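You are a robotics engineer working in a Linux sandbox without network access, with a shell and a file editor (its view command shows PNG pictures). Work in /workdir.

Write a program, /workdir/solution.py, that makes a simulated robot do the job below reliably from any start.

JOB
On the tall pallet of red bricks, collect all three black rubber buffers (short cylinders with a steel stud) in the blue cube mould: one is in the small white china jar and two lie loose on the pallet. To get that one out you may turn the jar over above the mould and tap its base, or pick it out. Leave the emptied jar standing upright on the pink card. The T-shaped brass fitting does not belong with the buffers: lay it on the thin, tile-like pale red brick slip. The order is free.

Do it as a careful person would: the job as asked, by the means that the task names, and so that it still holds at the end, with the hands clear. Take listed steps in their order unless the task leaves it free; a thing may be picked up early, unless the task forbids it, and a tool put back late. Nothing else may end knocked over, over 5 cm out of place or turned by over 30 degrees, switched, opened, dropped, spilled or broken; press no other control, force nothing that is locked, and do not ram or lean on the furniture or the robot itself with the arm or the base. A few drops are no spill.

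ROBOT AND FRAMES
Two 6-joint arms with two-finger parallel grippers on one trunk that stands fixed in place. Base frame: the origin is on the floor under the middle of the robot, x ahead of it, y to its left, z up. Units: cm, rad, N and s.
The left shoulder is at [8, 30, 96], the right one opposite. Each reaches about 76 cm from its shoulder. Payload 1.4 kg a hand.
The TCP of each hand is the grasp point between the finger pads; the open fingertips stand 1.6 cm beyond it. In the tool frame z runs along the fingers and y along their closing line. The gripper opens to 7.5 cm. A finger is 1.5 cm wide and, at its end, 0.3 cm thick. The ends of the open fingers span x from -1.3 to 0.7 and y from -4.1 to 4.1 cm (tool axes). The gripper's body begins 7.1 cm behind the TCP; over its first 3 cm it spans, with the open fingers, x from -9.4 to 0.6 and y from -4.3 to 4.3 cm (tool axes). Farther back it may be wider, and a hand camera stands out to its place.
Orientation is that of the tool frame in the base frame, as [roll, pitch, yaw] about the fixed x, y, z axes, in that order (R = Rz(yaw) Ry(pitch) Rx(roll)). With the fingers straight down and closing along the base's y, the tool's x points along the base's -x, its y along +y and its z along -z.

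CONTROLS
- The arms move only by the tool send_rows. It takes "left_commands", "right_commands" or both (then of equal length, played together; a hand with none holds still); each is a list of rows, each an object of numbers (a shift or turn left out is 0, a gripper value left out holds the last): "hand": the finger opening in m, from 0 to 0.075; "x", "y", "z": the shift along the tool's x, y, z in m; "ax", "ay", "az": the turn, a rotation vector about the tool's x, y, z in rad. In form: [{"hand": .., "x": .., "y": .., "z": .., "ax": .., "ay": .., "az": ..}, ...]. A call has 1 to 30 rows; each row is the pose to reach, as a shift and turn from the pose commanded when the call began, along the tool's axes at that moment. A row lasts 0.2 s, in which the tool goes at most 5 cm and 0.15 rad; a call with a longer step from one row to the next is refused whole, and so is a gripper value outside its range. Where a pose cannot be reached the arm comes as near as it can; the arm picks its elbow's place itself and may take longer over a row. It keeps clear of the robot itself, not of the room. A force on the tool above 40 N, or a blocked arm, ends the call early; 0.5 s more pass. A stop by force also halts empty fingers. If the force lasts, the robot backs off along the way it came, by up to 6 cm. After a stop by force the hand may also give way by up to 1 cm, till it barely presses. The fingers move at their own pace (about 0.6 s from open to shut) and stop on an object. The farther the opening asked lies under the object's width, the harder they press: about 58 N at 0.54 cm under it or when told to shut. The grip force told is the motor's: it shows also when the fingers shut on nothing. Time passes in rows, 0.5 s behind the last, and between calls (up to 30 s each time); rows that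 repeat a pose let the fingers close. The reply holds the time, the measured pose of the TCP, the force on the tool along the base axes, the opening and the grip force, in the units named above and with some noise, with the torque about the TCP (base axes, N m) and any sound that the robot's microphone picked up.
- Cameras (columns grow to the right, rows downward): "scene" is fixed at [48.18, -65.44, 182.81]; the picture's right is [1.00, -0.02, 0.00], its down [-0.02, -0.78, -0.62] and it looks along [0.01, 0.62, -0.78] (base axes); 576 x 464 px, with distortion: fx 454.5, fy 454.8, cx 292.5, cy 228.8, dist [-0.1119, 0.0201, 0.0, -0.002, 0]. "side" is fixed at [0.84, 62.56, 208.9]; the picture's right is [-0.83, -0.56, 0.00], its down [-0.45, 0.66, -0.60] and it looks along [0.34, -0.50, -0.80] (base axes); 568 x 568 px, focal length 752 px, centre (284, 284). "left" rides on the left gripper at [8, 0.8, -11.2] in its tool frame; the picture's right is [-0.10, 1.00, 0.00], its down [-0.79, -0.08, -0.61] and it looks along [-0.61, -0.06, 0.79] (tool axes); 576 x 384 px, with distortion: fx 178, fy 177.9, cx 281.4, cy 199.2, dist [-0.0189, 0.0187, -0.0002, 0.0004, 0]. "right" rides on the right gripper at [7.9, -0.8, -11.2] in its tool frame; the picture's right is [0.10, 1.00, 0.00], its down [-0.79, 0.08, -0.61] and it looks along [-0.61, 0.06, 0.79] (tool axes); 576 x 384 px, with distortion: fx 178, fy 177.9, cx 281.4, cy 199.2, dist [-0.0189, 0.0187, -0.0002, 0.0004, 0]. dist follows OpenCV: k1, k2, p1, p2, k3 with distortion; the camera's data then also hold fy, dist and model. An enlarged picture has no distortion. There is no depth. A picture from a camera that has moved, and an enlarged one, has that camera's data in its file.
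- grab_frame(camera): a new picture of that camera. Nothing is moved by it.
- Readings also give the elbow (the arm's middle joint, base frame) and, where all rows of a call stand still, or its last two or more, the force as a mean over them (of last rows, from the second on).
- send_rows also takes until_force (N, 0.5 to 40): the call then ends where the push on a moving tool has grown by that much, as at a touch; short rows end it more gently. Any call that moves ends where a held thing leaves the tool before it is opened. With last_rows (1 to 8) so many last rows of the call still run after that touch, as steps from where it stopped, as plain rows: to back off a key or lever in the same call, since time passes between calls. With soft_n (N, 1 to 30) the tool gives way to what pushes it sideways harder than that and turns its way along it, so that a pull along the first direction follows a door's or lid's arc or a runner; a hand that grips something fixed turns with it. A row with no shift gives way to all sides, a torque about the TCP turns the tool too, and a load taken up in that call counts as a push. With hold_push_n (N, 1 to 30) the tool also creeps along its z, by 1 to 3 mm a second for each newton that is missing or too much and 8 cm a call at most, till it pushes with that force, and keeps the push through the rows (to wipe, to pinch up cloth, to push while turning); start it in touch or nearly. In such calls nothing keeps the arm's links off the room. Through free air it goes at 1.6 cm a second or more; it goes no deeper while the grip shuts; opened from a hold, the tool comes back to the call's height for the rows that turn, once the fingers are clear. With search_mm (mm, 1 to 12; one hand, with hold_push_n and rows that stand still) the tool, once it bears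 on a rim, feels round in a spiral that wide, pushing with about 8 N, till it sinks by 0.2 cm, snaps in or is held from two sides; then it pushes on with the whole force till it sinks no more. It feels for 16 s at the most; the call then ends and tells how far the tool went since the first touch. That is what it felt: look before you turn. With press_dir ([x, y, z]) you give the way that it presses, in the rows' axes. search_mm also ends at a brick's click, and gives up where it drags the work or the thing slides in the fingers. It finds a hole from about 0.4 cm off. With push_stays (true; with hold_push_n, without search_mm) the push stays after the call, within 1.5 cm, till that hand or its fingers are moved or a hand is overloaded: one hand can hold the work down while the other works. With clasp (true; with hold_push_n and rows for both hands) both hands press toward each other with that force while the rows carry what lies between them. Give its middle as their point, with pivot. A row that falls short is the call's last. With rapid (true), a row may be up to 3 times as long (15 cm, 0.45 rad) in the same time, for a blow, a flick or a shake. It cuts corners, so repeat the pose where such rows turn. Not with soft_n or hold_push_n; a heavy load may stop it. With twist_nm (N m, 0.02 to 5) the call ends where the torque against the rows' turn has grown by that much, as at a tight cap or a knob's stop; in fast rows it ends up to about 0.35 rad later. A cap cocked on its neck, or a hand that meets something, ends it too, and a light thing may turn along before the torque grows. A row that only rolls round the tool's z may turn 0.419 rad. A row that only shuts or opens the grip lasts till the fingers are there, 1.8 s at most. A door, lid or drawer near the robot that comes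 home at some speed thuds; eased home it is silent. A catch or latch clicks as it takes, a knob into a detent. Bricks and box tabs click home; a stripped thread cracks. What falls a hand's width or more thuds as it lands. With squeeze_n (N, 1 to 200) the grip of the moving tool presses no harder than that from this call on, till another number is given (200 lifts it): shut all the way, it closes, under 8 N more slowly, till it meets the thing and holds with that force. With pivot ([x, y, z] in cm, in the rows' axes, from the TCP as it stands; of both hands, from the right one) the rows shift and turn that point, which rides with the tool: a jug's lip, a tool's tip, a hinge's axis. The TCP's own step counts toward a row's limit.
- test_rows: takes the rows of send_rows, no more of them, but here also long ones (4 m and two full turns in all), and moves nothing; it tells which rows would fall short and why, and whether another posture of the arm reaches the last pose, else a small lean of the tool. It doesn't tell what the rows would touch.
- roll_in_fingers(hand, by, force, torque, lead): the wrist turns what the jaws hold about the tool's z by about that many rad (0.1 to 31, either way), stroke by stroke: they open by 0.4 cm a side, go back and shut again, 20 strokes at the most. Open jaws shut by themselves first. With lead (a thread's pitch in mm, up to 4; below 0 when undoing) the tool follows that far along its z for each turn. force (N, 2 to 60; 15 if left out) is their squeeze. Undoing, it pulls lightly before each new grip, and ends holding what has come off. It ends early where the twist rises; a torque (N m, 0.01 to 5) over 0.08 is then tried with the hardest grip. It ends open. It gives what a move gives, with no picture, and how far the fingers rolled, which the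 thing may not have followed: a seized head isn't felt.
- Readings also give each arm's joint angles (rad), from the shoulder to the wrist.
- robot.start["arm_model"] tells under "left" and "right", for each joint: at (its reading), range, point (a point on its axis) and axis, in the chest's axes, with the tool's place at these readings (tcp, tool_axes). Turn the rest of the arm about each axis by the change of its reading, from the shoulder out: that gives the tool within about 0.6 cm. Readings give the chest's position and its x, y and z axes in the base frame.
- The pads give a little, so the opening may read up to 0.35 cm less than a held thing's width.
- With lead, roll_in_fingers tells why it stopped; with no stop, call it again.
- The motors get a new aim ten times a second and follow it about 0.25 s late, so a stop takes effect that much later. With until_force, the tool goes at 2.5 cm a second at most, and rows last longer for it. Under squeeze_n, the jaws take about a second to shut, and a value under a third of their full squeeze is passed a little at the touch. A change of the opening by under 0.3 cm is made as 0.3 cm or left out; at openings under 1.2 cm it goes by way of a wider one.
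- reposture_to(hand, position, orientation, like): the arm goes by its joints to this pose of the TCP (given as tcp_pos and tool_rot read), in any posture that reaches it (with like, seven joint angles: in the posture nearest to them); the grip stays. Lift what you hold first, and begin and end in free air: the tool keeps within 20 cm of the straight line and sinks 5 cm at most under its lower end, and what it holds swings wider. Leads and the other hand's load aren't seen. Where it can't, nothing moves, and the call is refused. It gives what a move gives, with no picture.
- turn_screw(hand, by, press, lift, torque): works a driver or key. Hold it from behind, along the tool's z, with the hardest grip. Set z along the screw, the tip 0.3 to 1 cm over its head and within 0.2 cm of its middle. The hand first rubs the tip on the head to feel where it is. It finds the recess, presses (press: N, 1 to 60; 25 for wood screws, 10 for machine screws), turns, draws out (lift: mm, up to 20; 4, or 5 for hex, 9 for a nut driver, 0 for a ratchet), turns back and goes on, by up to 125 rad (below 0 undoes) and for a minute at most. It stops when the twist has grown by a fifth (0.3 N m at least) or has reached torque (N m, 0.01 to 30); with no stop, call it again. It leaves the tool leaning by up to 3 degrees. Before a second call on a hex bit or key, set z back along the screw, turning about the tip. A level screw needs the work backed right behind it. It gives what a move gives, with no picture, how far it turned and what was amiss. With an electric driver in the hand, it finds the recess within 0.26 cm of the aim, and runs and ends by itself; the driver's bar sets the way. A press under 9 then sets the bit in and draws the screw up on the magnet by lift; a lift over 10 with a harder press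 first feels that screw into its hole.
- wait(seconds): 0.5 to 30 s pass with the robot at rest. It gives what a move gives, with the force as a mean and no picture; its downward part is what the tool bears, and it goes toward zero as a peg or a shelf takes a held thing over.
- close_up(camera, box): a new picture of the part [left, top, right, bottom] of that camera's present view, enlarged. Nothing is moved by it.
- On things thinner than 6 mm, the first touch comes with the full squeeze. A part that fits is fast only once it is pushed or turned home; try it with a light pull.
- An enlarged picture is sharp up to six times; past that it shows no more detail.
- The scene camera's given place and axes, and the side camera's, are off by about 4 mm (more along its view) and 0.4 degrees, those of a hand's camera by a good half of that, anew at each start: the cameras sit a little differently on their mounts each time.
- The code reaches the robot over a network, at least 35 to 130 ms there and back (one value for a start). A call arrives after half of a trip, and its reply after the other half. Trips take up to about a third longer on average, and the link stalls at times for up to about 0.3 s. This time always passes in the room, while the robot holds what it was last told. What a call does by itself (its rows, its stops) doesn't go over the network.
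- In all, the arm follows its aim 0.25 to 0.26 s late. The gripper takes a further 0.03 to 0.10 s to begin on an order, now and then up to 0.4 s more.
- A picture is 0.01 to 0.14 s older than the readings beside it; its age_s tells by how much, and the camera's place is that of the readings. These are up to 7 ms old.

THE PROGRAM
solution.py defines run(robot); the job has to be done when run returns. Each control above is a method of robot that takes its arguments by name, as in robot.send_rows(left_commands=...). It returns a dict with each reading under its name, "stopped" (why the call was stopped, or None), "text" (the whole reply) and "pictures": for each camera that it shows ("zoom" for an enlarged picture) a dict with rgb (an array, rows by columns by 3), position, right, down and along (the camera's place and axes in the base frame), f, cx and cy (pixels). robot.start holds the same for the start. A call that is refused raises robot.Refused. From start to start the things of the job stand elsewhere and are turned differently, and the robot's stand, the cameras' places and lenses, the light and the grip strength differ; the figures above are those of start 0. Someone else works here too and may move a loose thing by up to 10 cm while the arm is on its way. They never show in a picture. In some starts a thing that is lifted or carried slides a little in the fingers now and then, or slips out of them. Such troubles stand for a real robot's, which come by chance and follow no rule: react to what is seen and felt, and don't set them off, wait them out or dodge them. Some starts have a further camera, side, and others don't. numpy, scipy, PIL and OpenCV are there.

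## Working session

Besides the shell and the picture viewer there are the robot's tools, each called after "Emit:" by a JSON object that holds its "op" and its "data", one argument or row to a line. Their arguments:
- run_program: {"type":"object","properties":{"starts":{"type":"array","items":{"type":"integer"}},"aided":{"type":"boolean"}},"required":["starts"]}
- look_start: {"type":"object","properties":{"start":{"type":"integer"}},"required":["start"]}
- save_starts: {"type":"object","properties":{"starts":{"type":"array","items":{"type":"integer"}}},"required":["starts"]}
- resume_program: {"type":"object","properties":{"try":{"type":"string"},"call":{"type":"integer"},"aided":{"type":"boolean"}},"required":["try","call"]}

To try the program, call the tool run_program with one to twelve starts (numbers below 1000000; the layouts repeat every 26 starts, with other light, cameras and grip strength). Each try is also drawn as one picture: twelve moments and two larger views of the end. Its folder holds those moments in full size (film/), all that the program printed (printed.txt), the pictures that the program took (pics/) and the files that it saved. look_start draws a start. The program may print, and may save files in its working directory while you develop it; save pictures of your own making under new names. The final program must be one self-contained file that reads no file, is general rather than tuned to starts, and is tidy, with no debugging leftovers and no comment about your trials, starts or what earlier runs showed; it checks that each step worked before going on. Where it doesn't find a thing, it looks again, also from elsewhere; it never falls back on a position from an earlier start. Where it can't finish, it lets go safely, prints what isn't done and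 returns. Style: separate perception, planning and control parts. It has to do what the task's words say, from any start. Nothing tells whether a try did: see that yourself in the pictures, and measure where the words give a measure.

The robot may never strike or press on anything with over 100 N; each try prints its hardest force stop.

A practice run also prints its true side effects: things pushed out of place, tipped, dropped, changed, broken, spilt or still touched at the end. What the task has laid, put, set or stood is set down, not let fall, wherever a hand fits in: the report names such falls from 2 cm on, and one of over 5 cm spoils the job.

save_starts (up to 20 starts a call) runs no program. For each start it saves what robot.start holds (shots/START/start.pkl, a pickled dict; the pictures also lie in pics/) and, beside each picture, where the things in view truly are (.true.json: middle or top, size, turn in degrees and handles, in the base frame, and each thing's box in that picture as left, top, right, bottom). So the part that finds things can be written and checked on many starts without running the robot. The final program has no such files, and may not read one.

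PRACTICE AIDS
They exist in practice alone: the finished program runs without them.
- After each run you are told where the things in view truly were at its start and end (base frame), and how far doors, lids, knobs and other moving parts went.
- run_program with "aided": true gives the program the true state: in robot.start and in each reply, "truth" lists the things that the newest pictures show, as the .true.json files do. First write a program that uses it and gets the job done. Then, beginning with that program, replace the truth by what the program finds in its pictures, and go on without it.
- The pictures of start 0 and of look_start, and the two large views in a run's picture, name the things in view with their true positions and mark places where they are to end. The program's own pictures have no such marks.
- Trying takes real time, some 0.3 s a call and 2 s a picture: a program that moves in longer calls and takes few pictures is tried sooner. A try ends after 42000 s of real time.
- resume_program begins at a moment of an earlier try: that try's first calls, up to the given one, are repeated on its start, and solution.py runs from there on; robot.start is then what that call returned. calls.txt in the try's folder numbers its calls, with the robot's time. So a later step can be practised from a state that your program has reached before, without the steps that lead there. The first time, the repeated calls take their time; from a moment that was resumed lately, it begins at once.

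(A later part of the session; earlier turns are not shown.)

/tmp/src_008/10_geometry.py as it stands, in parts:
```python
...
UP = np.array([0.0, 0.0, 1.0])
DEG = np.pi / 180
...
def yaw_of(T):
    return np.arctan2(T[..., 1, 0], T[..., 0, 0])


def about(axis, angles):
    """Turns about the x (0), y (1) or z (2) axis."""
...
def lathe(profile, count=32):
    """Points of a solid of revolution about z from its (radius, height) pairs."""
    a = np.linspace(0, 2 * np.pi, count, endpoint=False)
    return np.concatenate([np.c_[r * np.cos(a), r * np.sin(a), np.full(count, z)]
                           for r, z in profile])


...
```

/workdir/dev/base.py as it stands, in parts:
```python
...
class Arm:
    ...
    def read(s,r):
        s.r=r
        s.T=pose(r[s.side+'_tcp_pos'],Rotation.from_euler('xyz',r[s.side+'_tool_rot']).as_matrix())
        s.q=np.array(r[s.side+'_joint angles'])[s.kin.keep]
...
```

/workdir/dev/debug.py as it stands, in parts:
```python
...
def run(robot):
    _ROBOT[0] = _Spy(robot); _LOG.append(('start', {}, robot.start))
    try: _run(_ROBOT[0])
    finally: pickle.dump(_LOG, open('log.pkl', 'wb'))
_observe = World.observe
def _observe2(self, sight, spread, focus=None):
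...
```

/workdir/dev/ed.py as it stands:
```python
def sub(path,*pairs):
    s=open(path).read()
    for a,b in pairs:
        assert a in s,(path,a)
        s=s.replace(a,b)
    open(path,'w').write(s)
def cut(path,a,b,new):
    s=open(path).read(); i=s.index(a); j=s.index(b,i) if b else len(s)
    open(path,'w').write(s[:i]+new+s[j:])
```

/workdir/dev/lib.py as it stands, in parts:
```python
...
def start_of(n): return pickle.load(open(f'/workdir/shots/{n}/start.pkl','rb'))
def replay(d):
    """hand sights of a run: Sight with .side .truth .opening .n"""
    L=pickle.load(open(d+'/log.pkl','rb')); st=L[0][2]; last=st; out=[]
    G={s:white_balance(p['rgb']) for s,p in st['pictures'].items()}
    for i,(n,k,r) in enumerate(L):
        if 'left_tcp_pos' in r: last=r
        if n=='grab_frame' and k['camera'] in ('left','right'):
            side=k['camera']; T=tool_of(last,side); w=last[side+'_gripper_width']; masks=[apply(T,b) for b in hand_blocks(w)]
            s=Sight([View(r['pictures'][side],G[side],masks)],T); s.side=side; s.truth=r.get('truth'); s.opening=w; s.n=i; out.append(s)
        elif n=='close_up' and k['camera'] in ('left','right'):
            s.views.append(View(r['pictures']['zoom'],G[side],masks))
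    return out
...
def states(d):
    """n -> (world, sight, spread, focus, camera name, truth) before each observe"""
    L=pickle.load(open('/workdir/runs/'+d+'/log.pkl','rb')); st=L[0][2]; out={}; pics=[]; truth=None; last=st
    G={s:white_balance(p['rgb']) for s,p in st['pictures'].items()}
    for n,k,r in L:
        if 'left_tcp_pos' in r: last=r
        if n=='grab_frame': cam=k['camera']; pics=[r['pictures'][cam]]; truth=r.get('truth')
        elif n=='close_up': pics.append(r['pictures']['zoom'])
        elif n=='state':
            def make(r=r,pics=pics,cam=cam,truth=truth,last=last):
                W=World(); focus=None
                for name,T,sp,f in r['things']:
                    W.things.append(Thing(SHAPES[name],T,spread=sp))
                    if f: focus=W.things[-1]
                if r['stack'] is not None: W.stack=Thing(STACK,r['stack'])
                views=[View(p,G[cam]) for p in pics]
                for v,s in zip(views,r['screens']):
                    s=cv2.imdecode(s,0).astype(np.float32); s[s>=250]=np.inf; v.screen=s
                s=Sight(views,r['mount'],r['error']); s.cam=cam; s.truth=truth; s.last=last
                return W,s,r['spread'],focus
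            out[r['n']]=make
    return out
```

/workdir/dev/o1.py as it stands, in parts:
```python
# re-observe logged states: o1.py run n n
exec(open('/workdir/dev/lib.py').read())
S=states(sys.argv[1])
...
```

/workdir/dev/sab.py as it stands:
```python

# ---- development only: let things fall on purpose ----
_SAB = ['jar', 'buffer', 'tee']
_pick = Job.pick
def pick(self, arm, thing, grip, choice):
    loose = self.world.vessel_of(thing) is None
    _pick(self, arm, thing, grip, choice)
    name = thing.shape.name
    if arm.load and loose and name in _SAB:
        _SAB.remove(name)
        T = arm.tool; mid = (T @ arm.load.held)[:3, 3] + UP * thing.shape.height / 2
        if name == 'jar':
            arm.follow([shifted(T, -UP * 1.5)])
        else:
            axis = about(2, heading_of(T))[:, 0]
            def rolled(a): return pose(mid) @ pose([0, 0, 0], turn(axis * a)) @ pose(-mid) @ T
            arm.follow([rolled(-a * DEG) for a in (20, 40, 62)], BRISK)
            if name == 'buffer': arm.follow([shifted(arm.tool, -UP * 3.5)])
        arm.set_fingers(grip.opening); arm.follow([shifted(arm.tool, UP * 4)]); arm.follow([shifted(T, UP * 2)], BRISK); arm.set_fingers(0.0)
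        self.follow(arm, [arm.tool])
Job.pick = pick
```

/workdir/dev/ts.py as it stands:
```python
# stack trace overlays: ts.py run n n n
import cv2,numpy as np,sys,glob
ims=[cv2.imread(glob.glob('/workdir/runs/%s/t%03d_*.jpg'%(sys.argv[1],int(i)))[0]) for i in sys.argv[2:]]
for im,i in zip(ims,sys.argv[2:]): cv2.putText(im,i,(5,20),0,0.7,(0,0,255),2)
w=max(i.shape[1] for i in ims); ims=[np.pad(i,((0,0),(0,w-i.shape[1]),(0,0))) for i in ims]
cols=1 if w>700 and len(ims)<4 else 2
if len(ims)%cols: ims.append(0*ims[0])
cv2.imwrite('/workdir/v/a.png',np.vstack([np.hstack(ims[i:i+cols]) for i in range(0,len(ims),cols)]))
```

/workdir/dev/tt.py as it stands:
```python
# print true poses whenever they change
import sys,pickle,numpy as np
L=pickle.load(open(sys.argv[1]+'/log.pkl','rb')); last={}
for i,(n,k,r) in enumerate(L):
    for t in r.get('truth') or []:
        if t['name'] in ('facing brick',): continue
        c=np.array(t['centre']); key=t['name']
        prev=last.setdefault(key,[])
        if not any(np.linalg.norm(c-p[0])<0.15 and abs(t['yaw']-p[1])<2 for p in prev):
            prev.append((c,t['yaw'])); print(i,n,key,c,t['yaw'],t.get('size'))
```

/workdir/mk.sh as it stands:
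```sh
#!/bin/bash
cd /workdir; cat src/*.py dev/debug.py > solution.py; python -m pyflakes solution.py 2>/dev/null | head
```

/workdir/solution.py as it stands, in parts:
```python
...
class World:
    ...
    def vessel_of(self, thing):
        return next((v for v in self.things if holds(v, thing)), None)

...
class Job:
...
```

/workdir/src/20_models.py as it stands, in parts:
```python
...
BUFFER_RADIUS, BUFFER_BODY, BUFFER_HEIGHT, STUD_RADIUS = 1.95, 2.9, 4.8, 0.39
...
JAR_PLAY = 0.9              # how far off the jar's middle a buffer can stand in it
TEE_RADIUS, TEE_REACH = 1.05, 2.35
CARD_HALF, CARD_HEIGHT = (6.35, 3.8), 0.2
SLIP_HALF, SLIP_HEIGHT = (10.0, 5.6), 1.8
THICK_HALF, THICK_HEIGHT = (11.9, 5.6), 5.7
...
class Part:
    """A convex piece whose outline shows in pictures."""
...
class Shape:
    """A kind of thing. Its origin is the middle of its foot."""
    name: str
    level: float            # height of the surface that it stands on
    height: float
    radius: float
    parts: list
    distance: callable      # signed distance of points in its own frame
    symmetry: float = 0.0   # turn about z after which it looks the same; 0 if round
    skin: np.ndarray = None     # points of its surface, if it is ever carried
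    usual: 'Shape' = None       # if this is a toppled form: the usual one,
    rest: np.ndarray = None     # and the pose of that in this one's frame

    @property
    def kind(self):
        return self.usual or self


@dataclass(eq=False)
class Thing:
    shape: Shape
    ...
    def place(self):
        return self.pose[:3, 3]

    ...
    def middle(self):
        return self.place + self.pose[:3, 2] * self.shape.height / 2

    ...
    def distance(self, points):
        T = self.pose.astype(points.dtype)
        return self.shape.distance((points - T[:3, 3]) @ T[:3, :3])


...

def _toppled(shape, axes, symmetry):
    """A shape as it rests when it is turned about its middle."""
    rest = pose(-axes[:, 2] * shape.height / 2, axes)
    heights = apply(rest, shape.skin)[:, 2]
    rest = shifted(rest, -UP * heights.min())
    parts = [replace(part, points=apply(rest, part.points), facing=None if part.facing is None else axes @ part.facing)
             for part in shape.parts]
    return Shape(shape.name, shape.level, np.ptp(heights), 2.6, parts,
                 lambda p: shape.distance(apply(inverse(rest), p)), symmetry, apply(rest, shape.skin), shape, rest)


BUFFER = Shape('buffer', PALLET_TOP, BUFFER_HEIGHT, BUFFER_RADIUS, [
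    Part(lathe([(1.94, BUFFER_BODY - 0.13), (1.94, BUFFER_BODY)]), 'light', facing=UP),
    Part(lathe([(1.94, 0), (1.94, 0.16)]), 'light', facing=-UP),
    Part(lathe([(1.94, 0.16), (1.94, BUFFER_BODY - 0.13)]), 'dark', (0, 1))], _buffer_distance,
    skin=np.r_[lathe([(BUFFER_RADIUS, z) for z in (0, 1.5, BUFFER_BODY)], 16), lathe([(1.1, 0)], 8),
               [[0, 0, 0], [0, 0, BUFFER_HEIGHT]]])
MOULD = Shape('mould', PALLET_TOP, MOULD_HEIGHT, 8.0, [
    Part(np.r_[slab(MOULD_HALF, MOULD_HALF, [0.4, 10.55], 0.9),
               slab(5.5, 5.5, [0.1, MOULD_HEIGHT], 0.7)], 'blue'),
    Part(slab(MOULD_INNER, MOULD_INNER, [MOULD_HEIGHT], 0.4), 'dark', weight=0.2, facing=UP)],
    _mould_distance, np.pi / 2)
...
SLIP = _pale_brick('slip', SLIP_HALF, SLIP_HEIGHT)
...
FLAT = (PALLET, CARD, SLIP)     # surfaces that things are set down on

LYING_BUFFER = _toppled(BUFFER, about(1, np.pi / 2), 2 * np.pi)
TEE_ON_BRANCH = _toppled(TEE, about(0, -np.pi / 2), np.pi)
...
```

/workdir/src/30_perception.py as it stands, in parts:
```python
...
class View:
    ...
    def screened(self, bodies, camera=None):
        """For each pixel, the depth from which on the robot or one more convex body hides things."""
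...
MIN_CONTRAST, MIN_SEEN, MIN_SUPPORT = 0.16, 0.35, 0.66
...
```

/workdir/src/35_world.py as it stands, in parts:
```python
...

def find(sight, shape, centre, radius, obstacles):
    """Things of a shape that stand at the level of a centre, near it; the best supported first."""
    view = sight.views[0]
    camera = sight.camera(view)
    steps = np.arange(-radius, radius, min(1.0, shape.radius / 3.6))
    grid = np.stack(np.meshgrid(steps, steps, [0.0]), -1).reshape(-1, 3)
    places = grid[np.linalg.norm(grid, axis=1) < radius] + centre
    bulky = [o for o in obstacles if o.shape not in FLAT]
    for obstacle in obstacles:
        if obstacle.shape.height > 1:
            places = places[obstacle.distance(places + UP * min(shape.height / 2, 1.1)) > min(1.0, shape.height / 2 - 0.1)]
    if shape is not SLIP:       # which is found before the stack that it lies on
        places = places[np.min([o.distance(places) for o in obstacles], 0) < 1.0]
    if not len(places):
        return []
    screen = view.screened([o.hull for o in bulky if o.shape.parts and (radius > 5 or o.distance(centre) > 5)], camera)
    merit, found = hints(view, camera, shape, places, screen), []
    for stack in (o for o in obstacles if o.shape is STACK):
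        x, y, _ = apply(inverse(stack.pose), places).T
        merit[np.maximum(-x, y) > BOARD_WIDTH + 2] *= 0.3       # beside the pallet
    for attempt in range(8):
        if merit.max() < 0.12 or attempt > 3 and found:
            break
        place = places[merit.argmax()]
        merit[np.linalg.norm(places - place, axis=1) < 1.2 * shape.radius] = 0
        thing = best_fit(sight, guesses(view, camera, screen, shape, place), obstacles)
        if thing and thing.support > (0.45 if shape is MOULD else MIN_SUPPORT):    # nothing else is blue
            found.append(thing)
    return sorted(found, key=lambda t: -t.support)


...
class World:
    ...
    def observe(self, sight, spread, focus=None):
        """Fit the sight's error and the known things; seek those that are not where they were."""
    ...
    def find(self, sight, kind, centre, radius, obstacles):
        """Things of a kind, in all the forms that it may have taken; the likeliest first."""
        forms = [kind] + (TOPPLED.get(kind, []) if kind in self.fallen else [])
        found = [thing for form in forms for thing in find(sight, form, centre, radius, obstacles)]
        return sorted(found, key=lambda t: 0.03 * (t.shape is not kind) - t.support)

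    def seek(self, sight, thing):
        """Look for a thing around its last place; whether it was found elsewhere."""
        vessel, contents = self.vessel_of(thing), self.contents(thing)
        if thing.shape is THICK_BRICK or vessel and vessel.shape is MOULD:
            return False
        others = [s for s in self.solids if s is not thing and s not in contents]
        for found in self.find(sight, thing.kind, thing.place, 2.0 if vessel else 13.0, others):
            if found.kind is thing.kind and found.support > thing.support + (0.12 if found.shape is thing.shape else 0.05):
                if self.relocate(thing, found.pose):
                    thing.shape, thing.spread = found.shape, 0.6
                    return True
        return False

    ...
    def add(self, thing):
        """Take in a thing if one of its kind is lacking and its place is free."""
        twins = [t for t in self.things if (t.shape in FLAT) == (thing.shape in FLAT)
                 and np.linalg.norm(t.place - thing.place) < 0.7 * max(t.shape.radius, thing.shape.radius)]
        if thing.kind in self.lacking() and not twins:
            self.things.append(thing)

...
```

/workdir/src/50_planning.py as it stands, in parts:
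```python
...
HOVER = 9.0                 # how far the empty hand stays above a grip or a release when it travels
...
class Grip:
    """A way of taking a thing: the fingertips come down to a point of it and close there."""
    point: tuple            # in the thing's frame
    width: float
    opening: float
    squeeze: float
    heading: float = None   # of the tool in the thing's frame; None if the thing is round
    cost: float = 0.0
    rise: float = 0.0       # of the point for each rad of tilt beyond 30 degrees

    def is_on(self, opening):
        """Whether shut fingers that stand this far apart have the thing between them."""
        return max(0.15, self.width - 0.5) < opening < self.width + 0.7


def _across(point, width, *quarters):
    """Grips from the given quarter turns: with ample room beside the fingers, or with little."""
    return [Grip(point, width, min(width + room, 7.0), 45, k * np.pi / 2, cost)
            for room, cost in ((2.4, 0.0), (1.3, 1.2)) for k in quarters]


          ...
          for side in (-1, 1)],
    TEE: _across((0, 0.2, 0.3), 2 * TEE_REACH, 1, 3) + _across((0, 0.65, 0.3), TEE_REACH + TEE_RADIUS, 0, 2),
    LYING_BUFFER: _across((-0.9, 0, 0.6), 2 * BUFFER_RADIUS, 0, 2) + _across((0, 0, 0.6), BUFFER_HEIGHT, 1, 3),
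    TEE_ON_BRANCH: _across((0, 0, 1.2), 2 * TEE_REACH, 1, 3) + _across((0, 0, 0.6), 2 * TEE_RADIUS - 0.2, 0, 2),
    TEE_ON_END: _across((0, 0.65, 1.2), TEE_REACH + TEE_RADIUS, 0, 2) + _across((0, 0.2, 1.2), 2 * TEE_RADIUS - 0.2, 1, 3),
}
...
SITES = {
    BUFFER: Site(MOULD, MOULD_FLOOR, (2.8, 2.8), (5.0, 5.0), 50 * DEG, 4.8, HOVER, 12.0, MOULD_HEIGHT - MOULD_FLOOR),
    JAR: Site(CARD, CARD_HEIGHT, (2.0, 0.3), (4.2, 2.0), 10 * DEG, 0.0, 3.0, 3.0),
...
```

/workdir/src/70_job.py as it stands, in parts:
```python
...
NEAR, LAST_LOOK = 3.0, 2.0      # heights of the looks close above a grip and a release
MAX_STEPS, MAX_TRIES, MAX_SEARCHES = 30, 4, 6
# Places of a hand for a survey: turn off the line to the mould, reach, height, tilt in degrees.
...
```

```bash
cd /workdir && python dev/ts.py 012_start19 34 36 38 41; cp v/a.png v/b.png; python dev/ts.py 012_start11 34 37 38 45; python dev/tt.py runs/012_start19 | grep buffer | sed -n 10,40p
```

```text
117 send_rows rubber buffer [ 48.4  25.6 105.2] 93.0 [3.9, 3.9, 4.8]
118 send_rows rubber buffer [ 48.3  25.5 101.8] 93.0 [3.9, 3.9, 4.8]
119 send_rows rubber buffer [53.4 21.3 96.5] 2.0 [3.9, 3.9, 4.8]
120 send_rows rubber buffer [53.6 21.3 96.5] 2.0 [3.9, 3.9, 4.8]
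246 send_rows rubber buffer [53.7 21.  96.5] 1.0 [3.9, 3.9, 4.8]
274 send_rows rubber buffer [53.7 21.  96.5] 3.0 [3.9, 3.9, 4.8]
274 send_rows rubber buffer [ 57.3  23.1 105.8] 95.0 [3.9, 3.9, 4.8]
275 send_rows rubber buffer [ 48.9   2.5 112. ] 102.0 [3.9, 3.9, 4.8]
277 close_up rubber buffer [ 49.    2.5 111.8] 102.0 [3.9, 3.9, 4.8]
279 send_rows rubber buffer [ 54.4   1.4 100.9] 103.0 [3.9, 3.9, 4.8]
283 send_rows rubber buffer [54.9  0.8 98.9] 103.0 [3.9, 3.9, 4.8]
284 send_rows rubber buffer [55.   0.6 97.7] 103.0 [3.9, 3.9, 4.8]
301 send_rows rubber buffer [53.6 20.7 96.5] 0.0 [3.9, 3.9, 4.8]
323 send_rows rubber buffer [53.6 20.5 96.5] 0.0 [3.9, 3.9, 4.8]
327 send_rows rubber buffer [53.3 20.  96.5] -20.0 [3.9, 3.9, 4.8]
328 send_rows rubber buffer [53.3 21.1 96.5] -24.0 [3.9, 3.9, 4.8]
329 send_rows rubber buffer [53.8 22.2 96.5] -24.0 [3.9, 3.9, 4.8]
357 send_rows rubber buffer [53.6 22.1 96.5] -27.0 [3.9, 3.9, 4.8]
```

View /workdir/v/b.png

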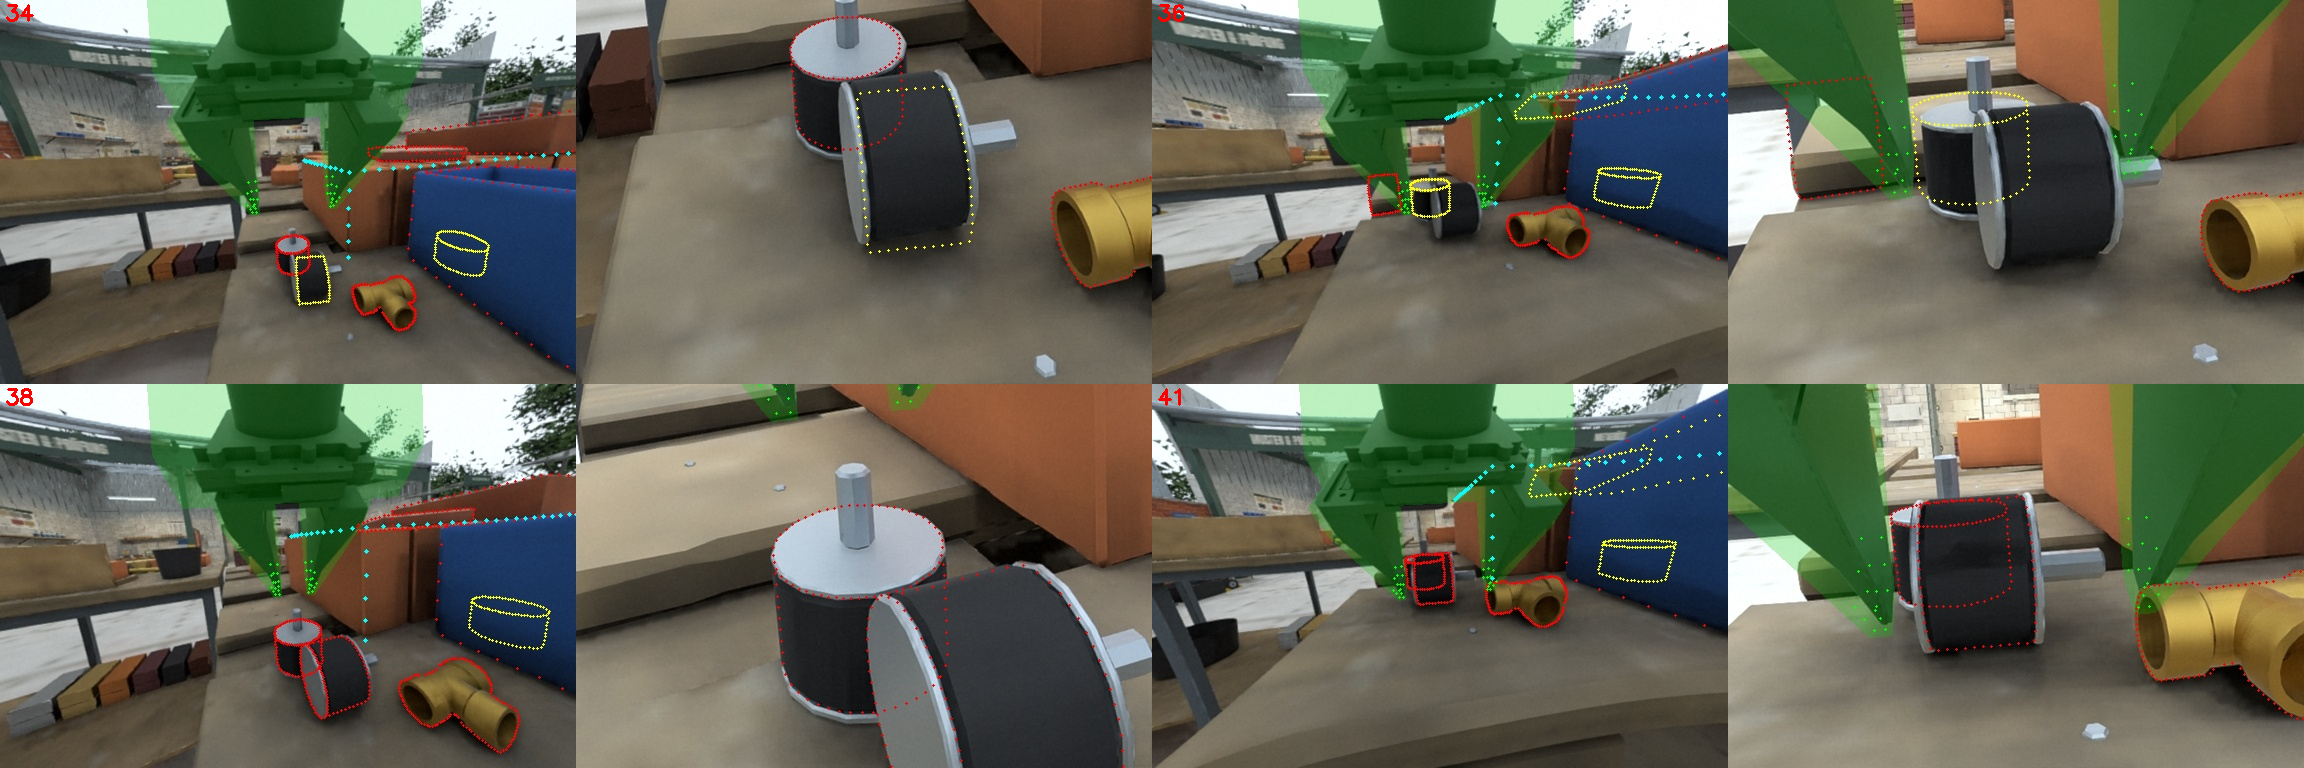

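```bash
cd /workdir && cat > /tmp/e.py <<'E'
exec(open('dev/ed.py').read())
sub('src/20_models.py',
('def _toppled(shape, axes, symmetry):\n    """A shape as it rests when it is turned about its middle."""',
 'def _toppled(shape, axes, symmetry, *further_parts):\n    """A shape as it rests when it is turned about its middle."""'),
("             for part in shape.parts]\n    return Shape(shape.name","             for part in [*shape.parts, *further_parts]]\n    return Shape(shape.name"),
("LYING_BUFFER = _toppled(BUFFER, about(1, np.pi / 2), 2 * np.pi)",
 "LYING_BUFFER = _toppled(BUFFER, about(1, np.pi / 2), 2 * np.pi,\n                        Part(lathe([(STUD_RADIUS, BUFFER_BODY), (STUD_RADIUS, BUFFER_HEIGHT)], 8), 'light', (0, 2), 0.5))"))
cut('src/35_world.py',"    bulky = [o for o in obstacles if o.shape not in FLAT]","    if shape is not SLIP:",'''    places = places[is_free(shape, places, obstacles)]
''')
sub('src/35_world.py',
('def find(sight, shape, centre, radius, obstacles):','''def is_free(shape, places, obstacles, overlap=0.0):
    """Which of the places leave room for a shape."""
    room = min(1.0, shape.height / 2 - 0.1)
    gaps = [o.distance(places + UP * (room + 0.1)) for o in obstacles if o.shape.height > 1]
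    return np.min(gaps + [np.full(len(places), np.inf)], 0) > room - overlap


def find(sight, shape, centre, radius, obstacles):'''),
("    screen = view.screened([o.hull for o in bulky if o.shape.parts and (radius > 5 or o.distance(centre) > 5)], camera)\n",
 "    bulky = [o for o in obstacles if o.shape.parts and o.shape not in FLAT]\n    screen = view.screened([o.hull for o in bulky if radius > 5 or o.distance(centre) > 5], camera)\n"),
("""        if thing and thing.support > (0.45 if shape is MOULD else MIN_SUPPORT):    # nothing else is blue
            found.append(thing)
""","""        wanted = 0.45 if shape is MOULD else MIN_SUPPORT        # nothing else is blue
        if thing and thing.support > wanted and is_free(shape, thing.place[None], obstacles, 1.0)[0]:
            found.append(thing)
"""),
("""        return sorted(found, key=lambda t: 0.03 * (t.shape is not kind) - t.support)
""","""        return sorted((t for t in found if t.shape is kind or t.seen > 0.6), key=lambda t: -t.credit)
"""),
("""        for found in self.find(sight, thing.kind, thing.place, 2.0 if vessel else 13.0, others):
            if found.kind is thing.kind and found.support > thing.support + (0.12 if found.shape is thing.shape else 0.05):
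""","""        radius = 2.0 if vessel or thing.support > 0.7 else 13.0
        for found in self.find(sight, thing.kind, thing.place, radius, others):
            away = np.linalg.norm(found.place - thing.place)
            if found.kind is thing.kind and found.credit > thing.credit + (0.06 if away < 2.5 else 0.2):
"""))
sub('src/20_models.py',("""    @property
    def hull(self):""","""    @property
    def credit(self):
        \"\"\"How well the last pictures bear it out, allowing for chance matches.\"\"\"
        return self.support - 0.2 * (1 - self.seen) - 0.03 * (self.shape is not self.kind)

    @property
    def hull(self):"""))
sub('src/50_planning.py',
("""    rise: float = 0.0       # of the point for each rad of tilt beyond 30 degrees
""","""    rise: float = 0.0       # of the point for each rad of tilt beyond 30 degrees
    give: float = 0.5       # how much nearer than the width the fingers may come
"""),
("self.width - 0.5) < opening","self.width - self.give) < opening"),
("def _across(point, width, *quarters):","def _across(point, width, quarters, give=0.5):"),
("45, k * np.pi / 2, cost)","60, k * np.pi / 2, cost, give=give)"),
("_across((0, 0.2, 0.3), 2 * TEE_REACH, 1, 3) + _across((0, 0.65, 0.3), TEE_REACH + TEE_RADIUS, 0, 2)","_across((0, 0.2, 0.3), TEE_LENGTH, (1, 3)) + _across((0, 0.65, 0.3), TEE_WIDTH, (0, 2))"),
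("_across((-0.9, 0, 0.6), 2 * BUFFER_RADIUS, 0, 2) + _across((0, 0, 0.6), BUFFER_HEIGHT, 1, 3)","(_across((-0.9, 0, 0.6), 2 * BUFFER_RADIUS, (0, 2), give=1.2)\n                   + _across((0, 0, 0.6), BUFFER_HEIGHT, (1, 3), give=2.6))"),
("_across((0, 0, 1.2), 2 * TEE_REACH, 1, 3) + _across((0, 0, 0.6), 2 * TEE_RADIUS - 0.2, 0, 2)","_across((0, 0, 1.2), TEE_LENGTH, (1, 3)) + _across((0, 0, 0.6), 2 * TEE_RADIUS, (0, 2), 0.7)"),
("_across((0, 0.65, 1.2), TEE_REACH + TEE_RADIUS, 0, 2) + _across((0, 0.2, 1.2), 2 * TEE_RADIUS - 0.2, 1, 3)","_across((0, 0.65, 1.2), TEE_WIDTH, (0, 2)) + _across((0, 0.2, 1.2), 2 * TEE_RADIUS, (1, 3), 0.7)"),
("50 * DEG, 4.8, HOVER","50 * DEG, 6.0, HOVER"))
sub('src/20_models.py',("TEE_RADIUS, TEE_REACH = 1.05, 2.35\n","TEE_RADIUS, TEE_REACH = 1.05, 2.35\nTEE_LENGTH, TEE_WIDTH = 2 * TEE_REACH, TEE_REACH + TEE_RADIUS\n"))
sub('src/70_job.py',("30, 4, 6","40, 5, 10"))
E
python /tmp/e.py; ./mk.sh; cat > dev/l1.py <<'E'
# lying-buffer perception on sabotage runs: l1.py run
exec(open('/workdir/dev/lib.py').read())
for d in sys.argv[1:]:
    S=states(d); o=[]; ims=[]
    for n in S:
        W,s,sp,f=S[n]()
        ly=[t for t in s.truth or [] if t['name']=='rubber buffer' and abs(t['centre'][2]-96.45)<.15]
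        if not ly or len(o)>11: continue
        W.things=[t for t in W.things if not(t.kind is BUFFER and (t.shape is not BUFFER))]
        W.observe(s,sp); W.fallen.add(BUFFER)
        c=np.array(ly[0]['centre'])
        F=W.find(s,BUFFER,np.r_[c[:2],94.5],13. if f else 30.,W.solids)
        o.append('%d:'%n+','.join('%s%s%.0f(%.1f/%.2f)'%('' if np.linalg.norm((t.place-c)[:2])<2 else 'FALSE','L' if t.shape is LYING_BUFFER else 'S',yaw_of(t.pose)/DEG,t.seen,t.support) for t in F))
    print(d,' '.join(o),flush=True)
E
timeout 570 python dev/l1.py 012_start19 012_start11 012_start25
```

```text
012_start19 29:FALSEL93(1.0/0.71) 30:L-90(1.0/0.79) 32: 34:L-87(1.0/0.79) 35:L-86(1.0/0.88) 36:L-87(0.9/0.86) 37: 38:L-88(1.0/0.82) 39:L-87(1.0/0.70) 40:L-83(1.0/0.92) 41:FALSEL91(0.8/0.90) 42:L-89(1.0/0.89)
012_start11 29: 30: 32: 34:L-14(1.0/0.84) 35: 36:L-16(0.7/0.98) 37: 38:L-16(0.8/0.74) 39:FALSES0(1.0/0.93) 40: 42:L-20(0.9/0.77) 44:L-15(0.7/0.70)
012_start25 29: 30:L-74(1.0/0.82) 32: 34: 35: 36:L-72(1.0/0.79) 38: 40: 41: 42:L-73(1.0/0.79) 44: 46:L105(0.6/0.69)
```

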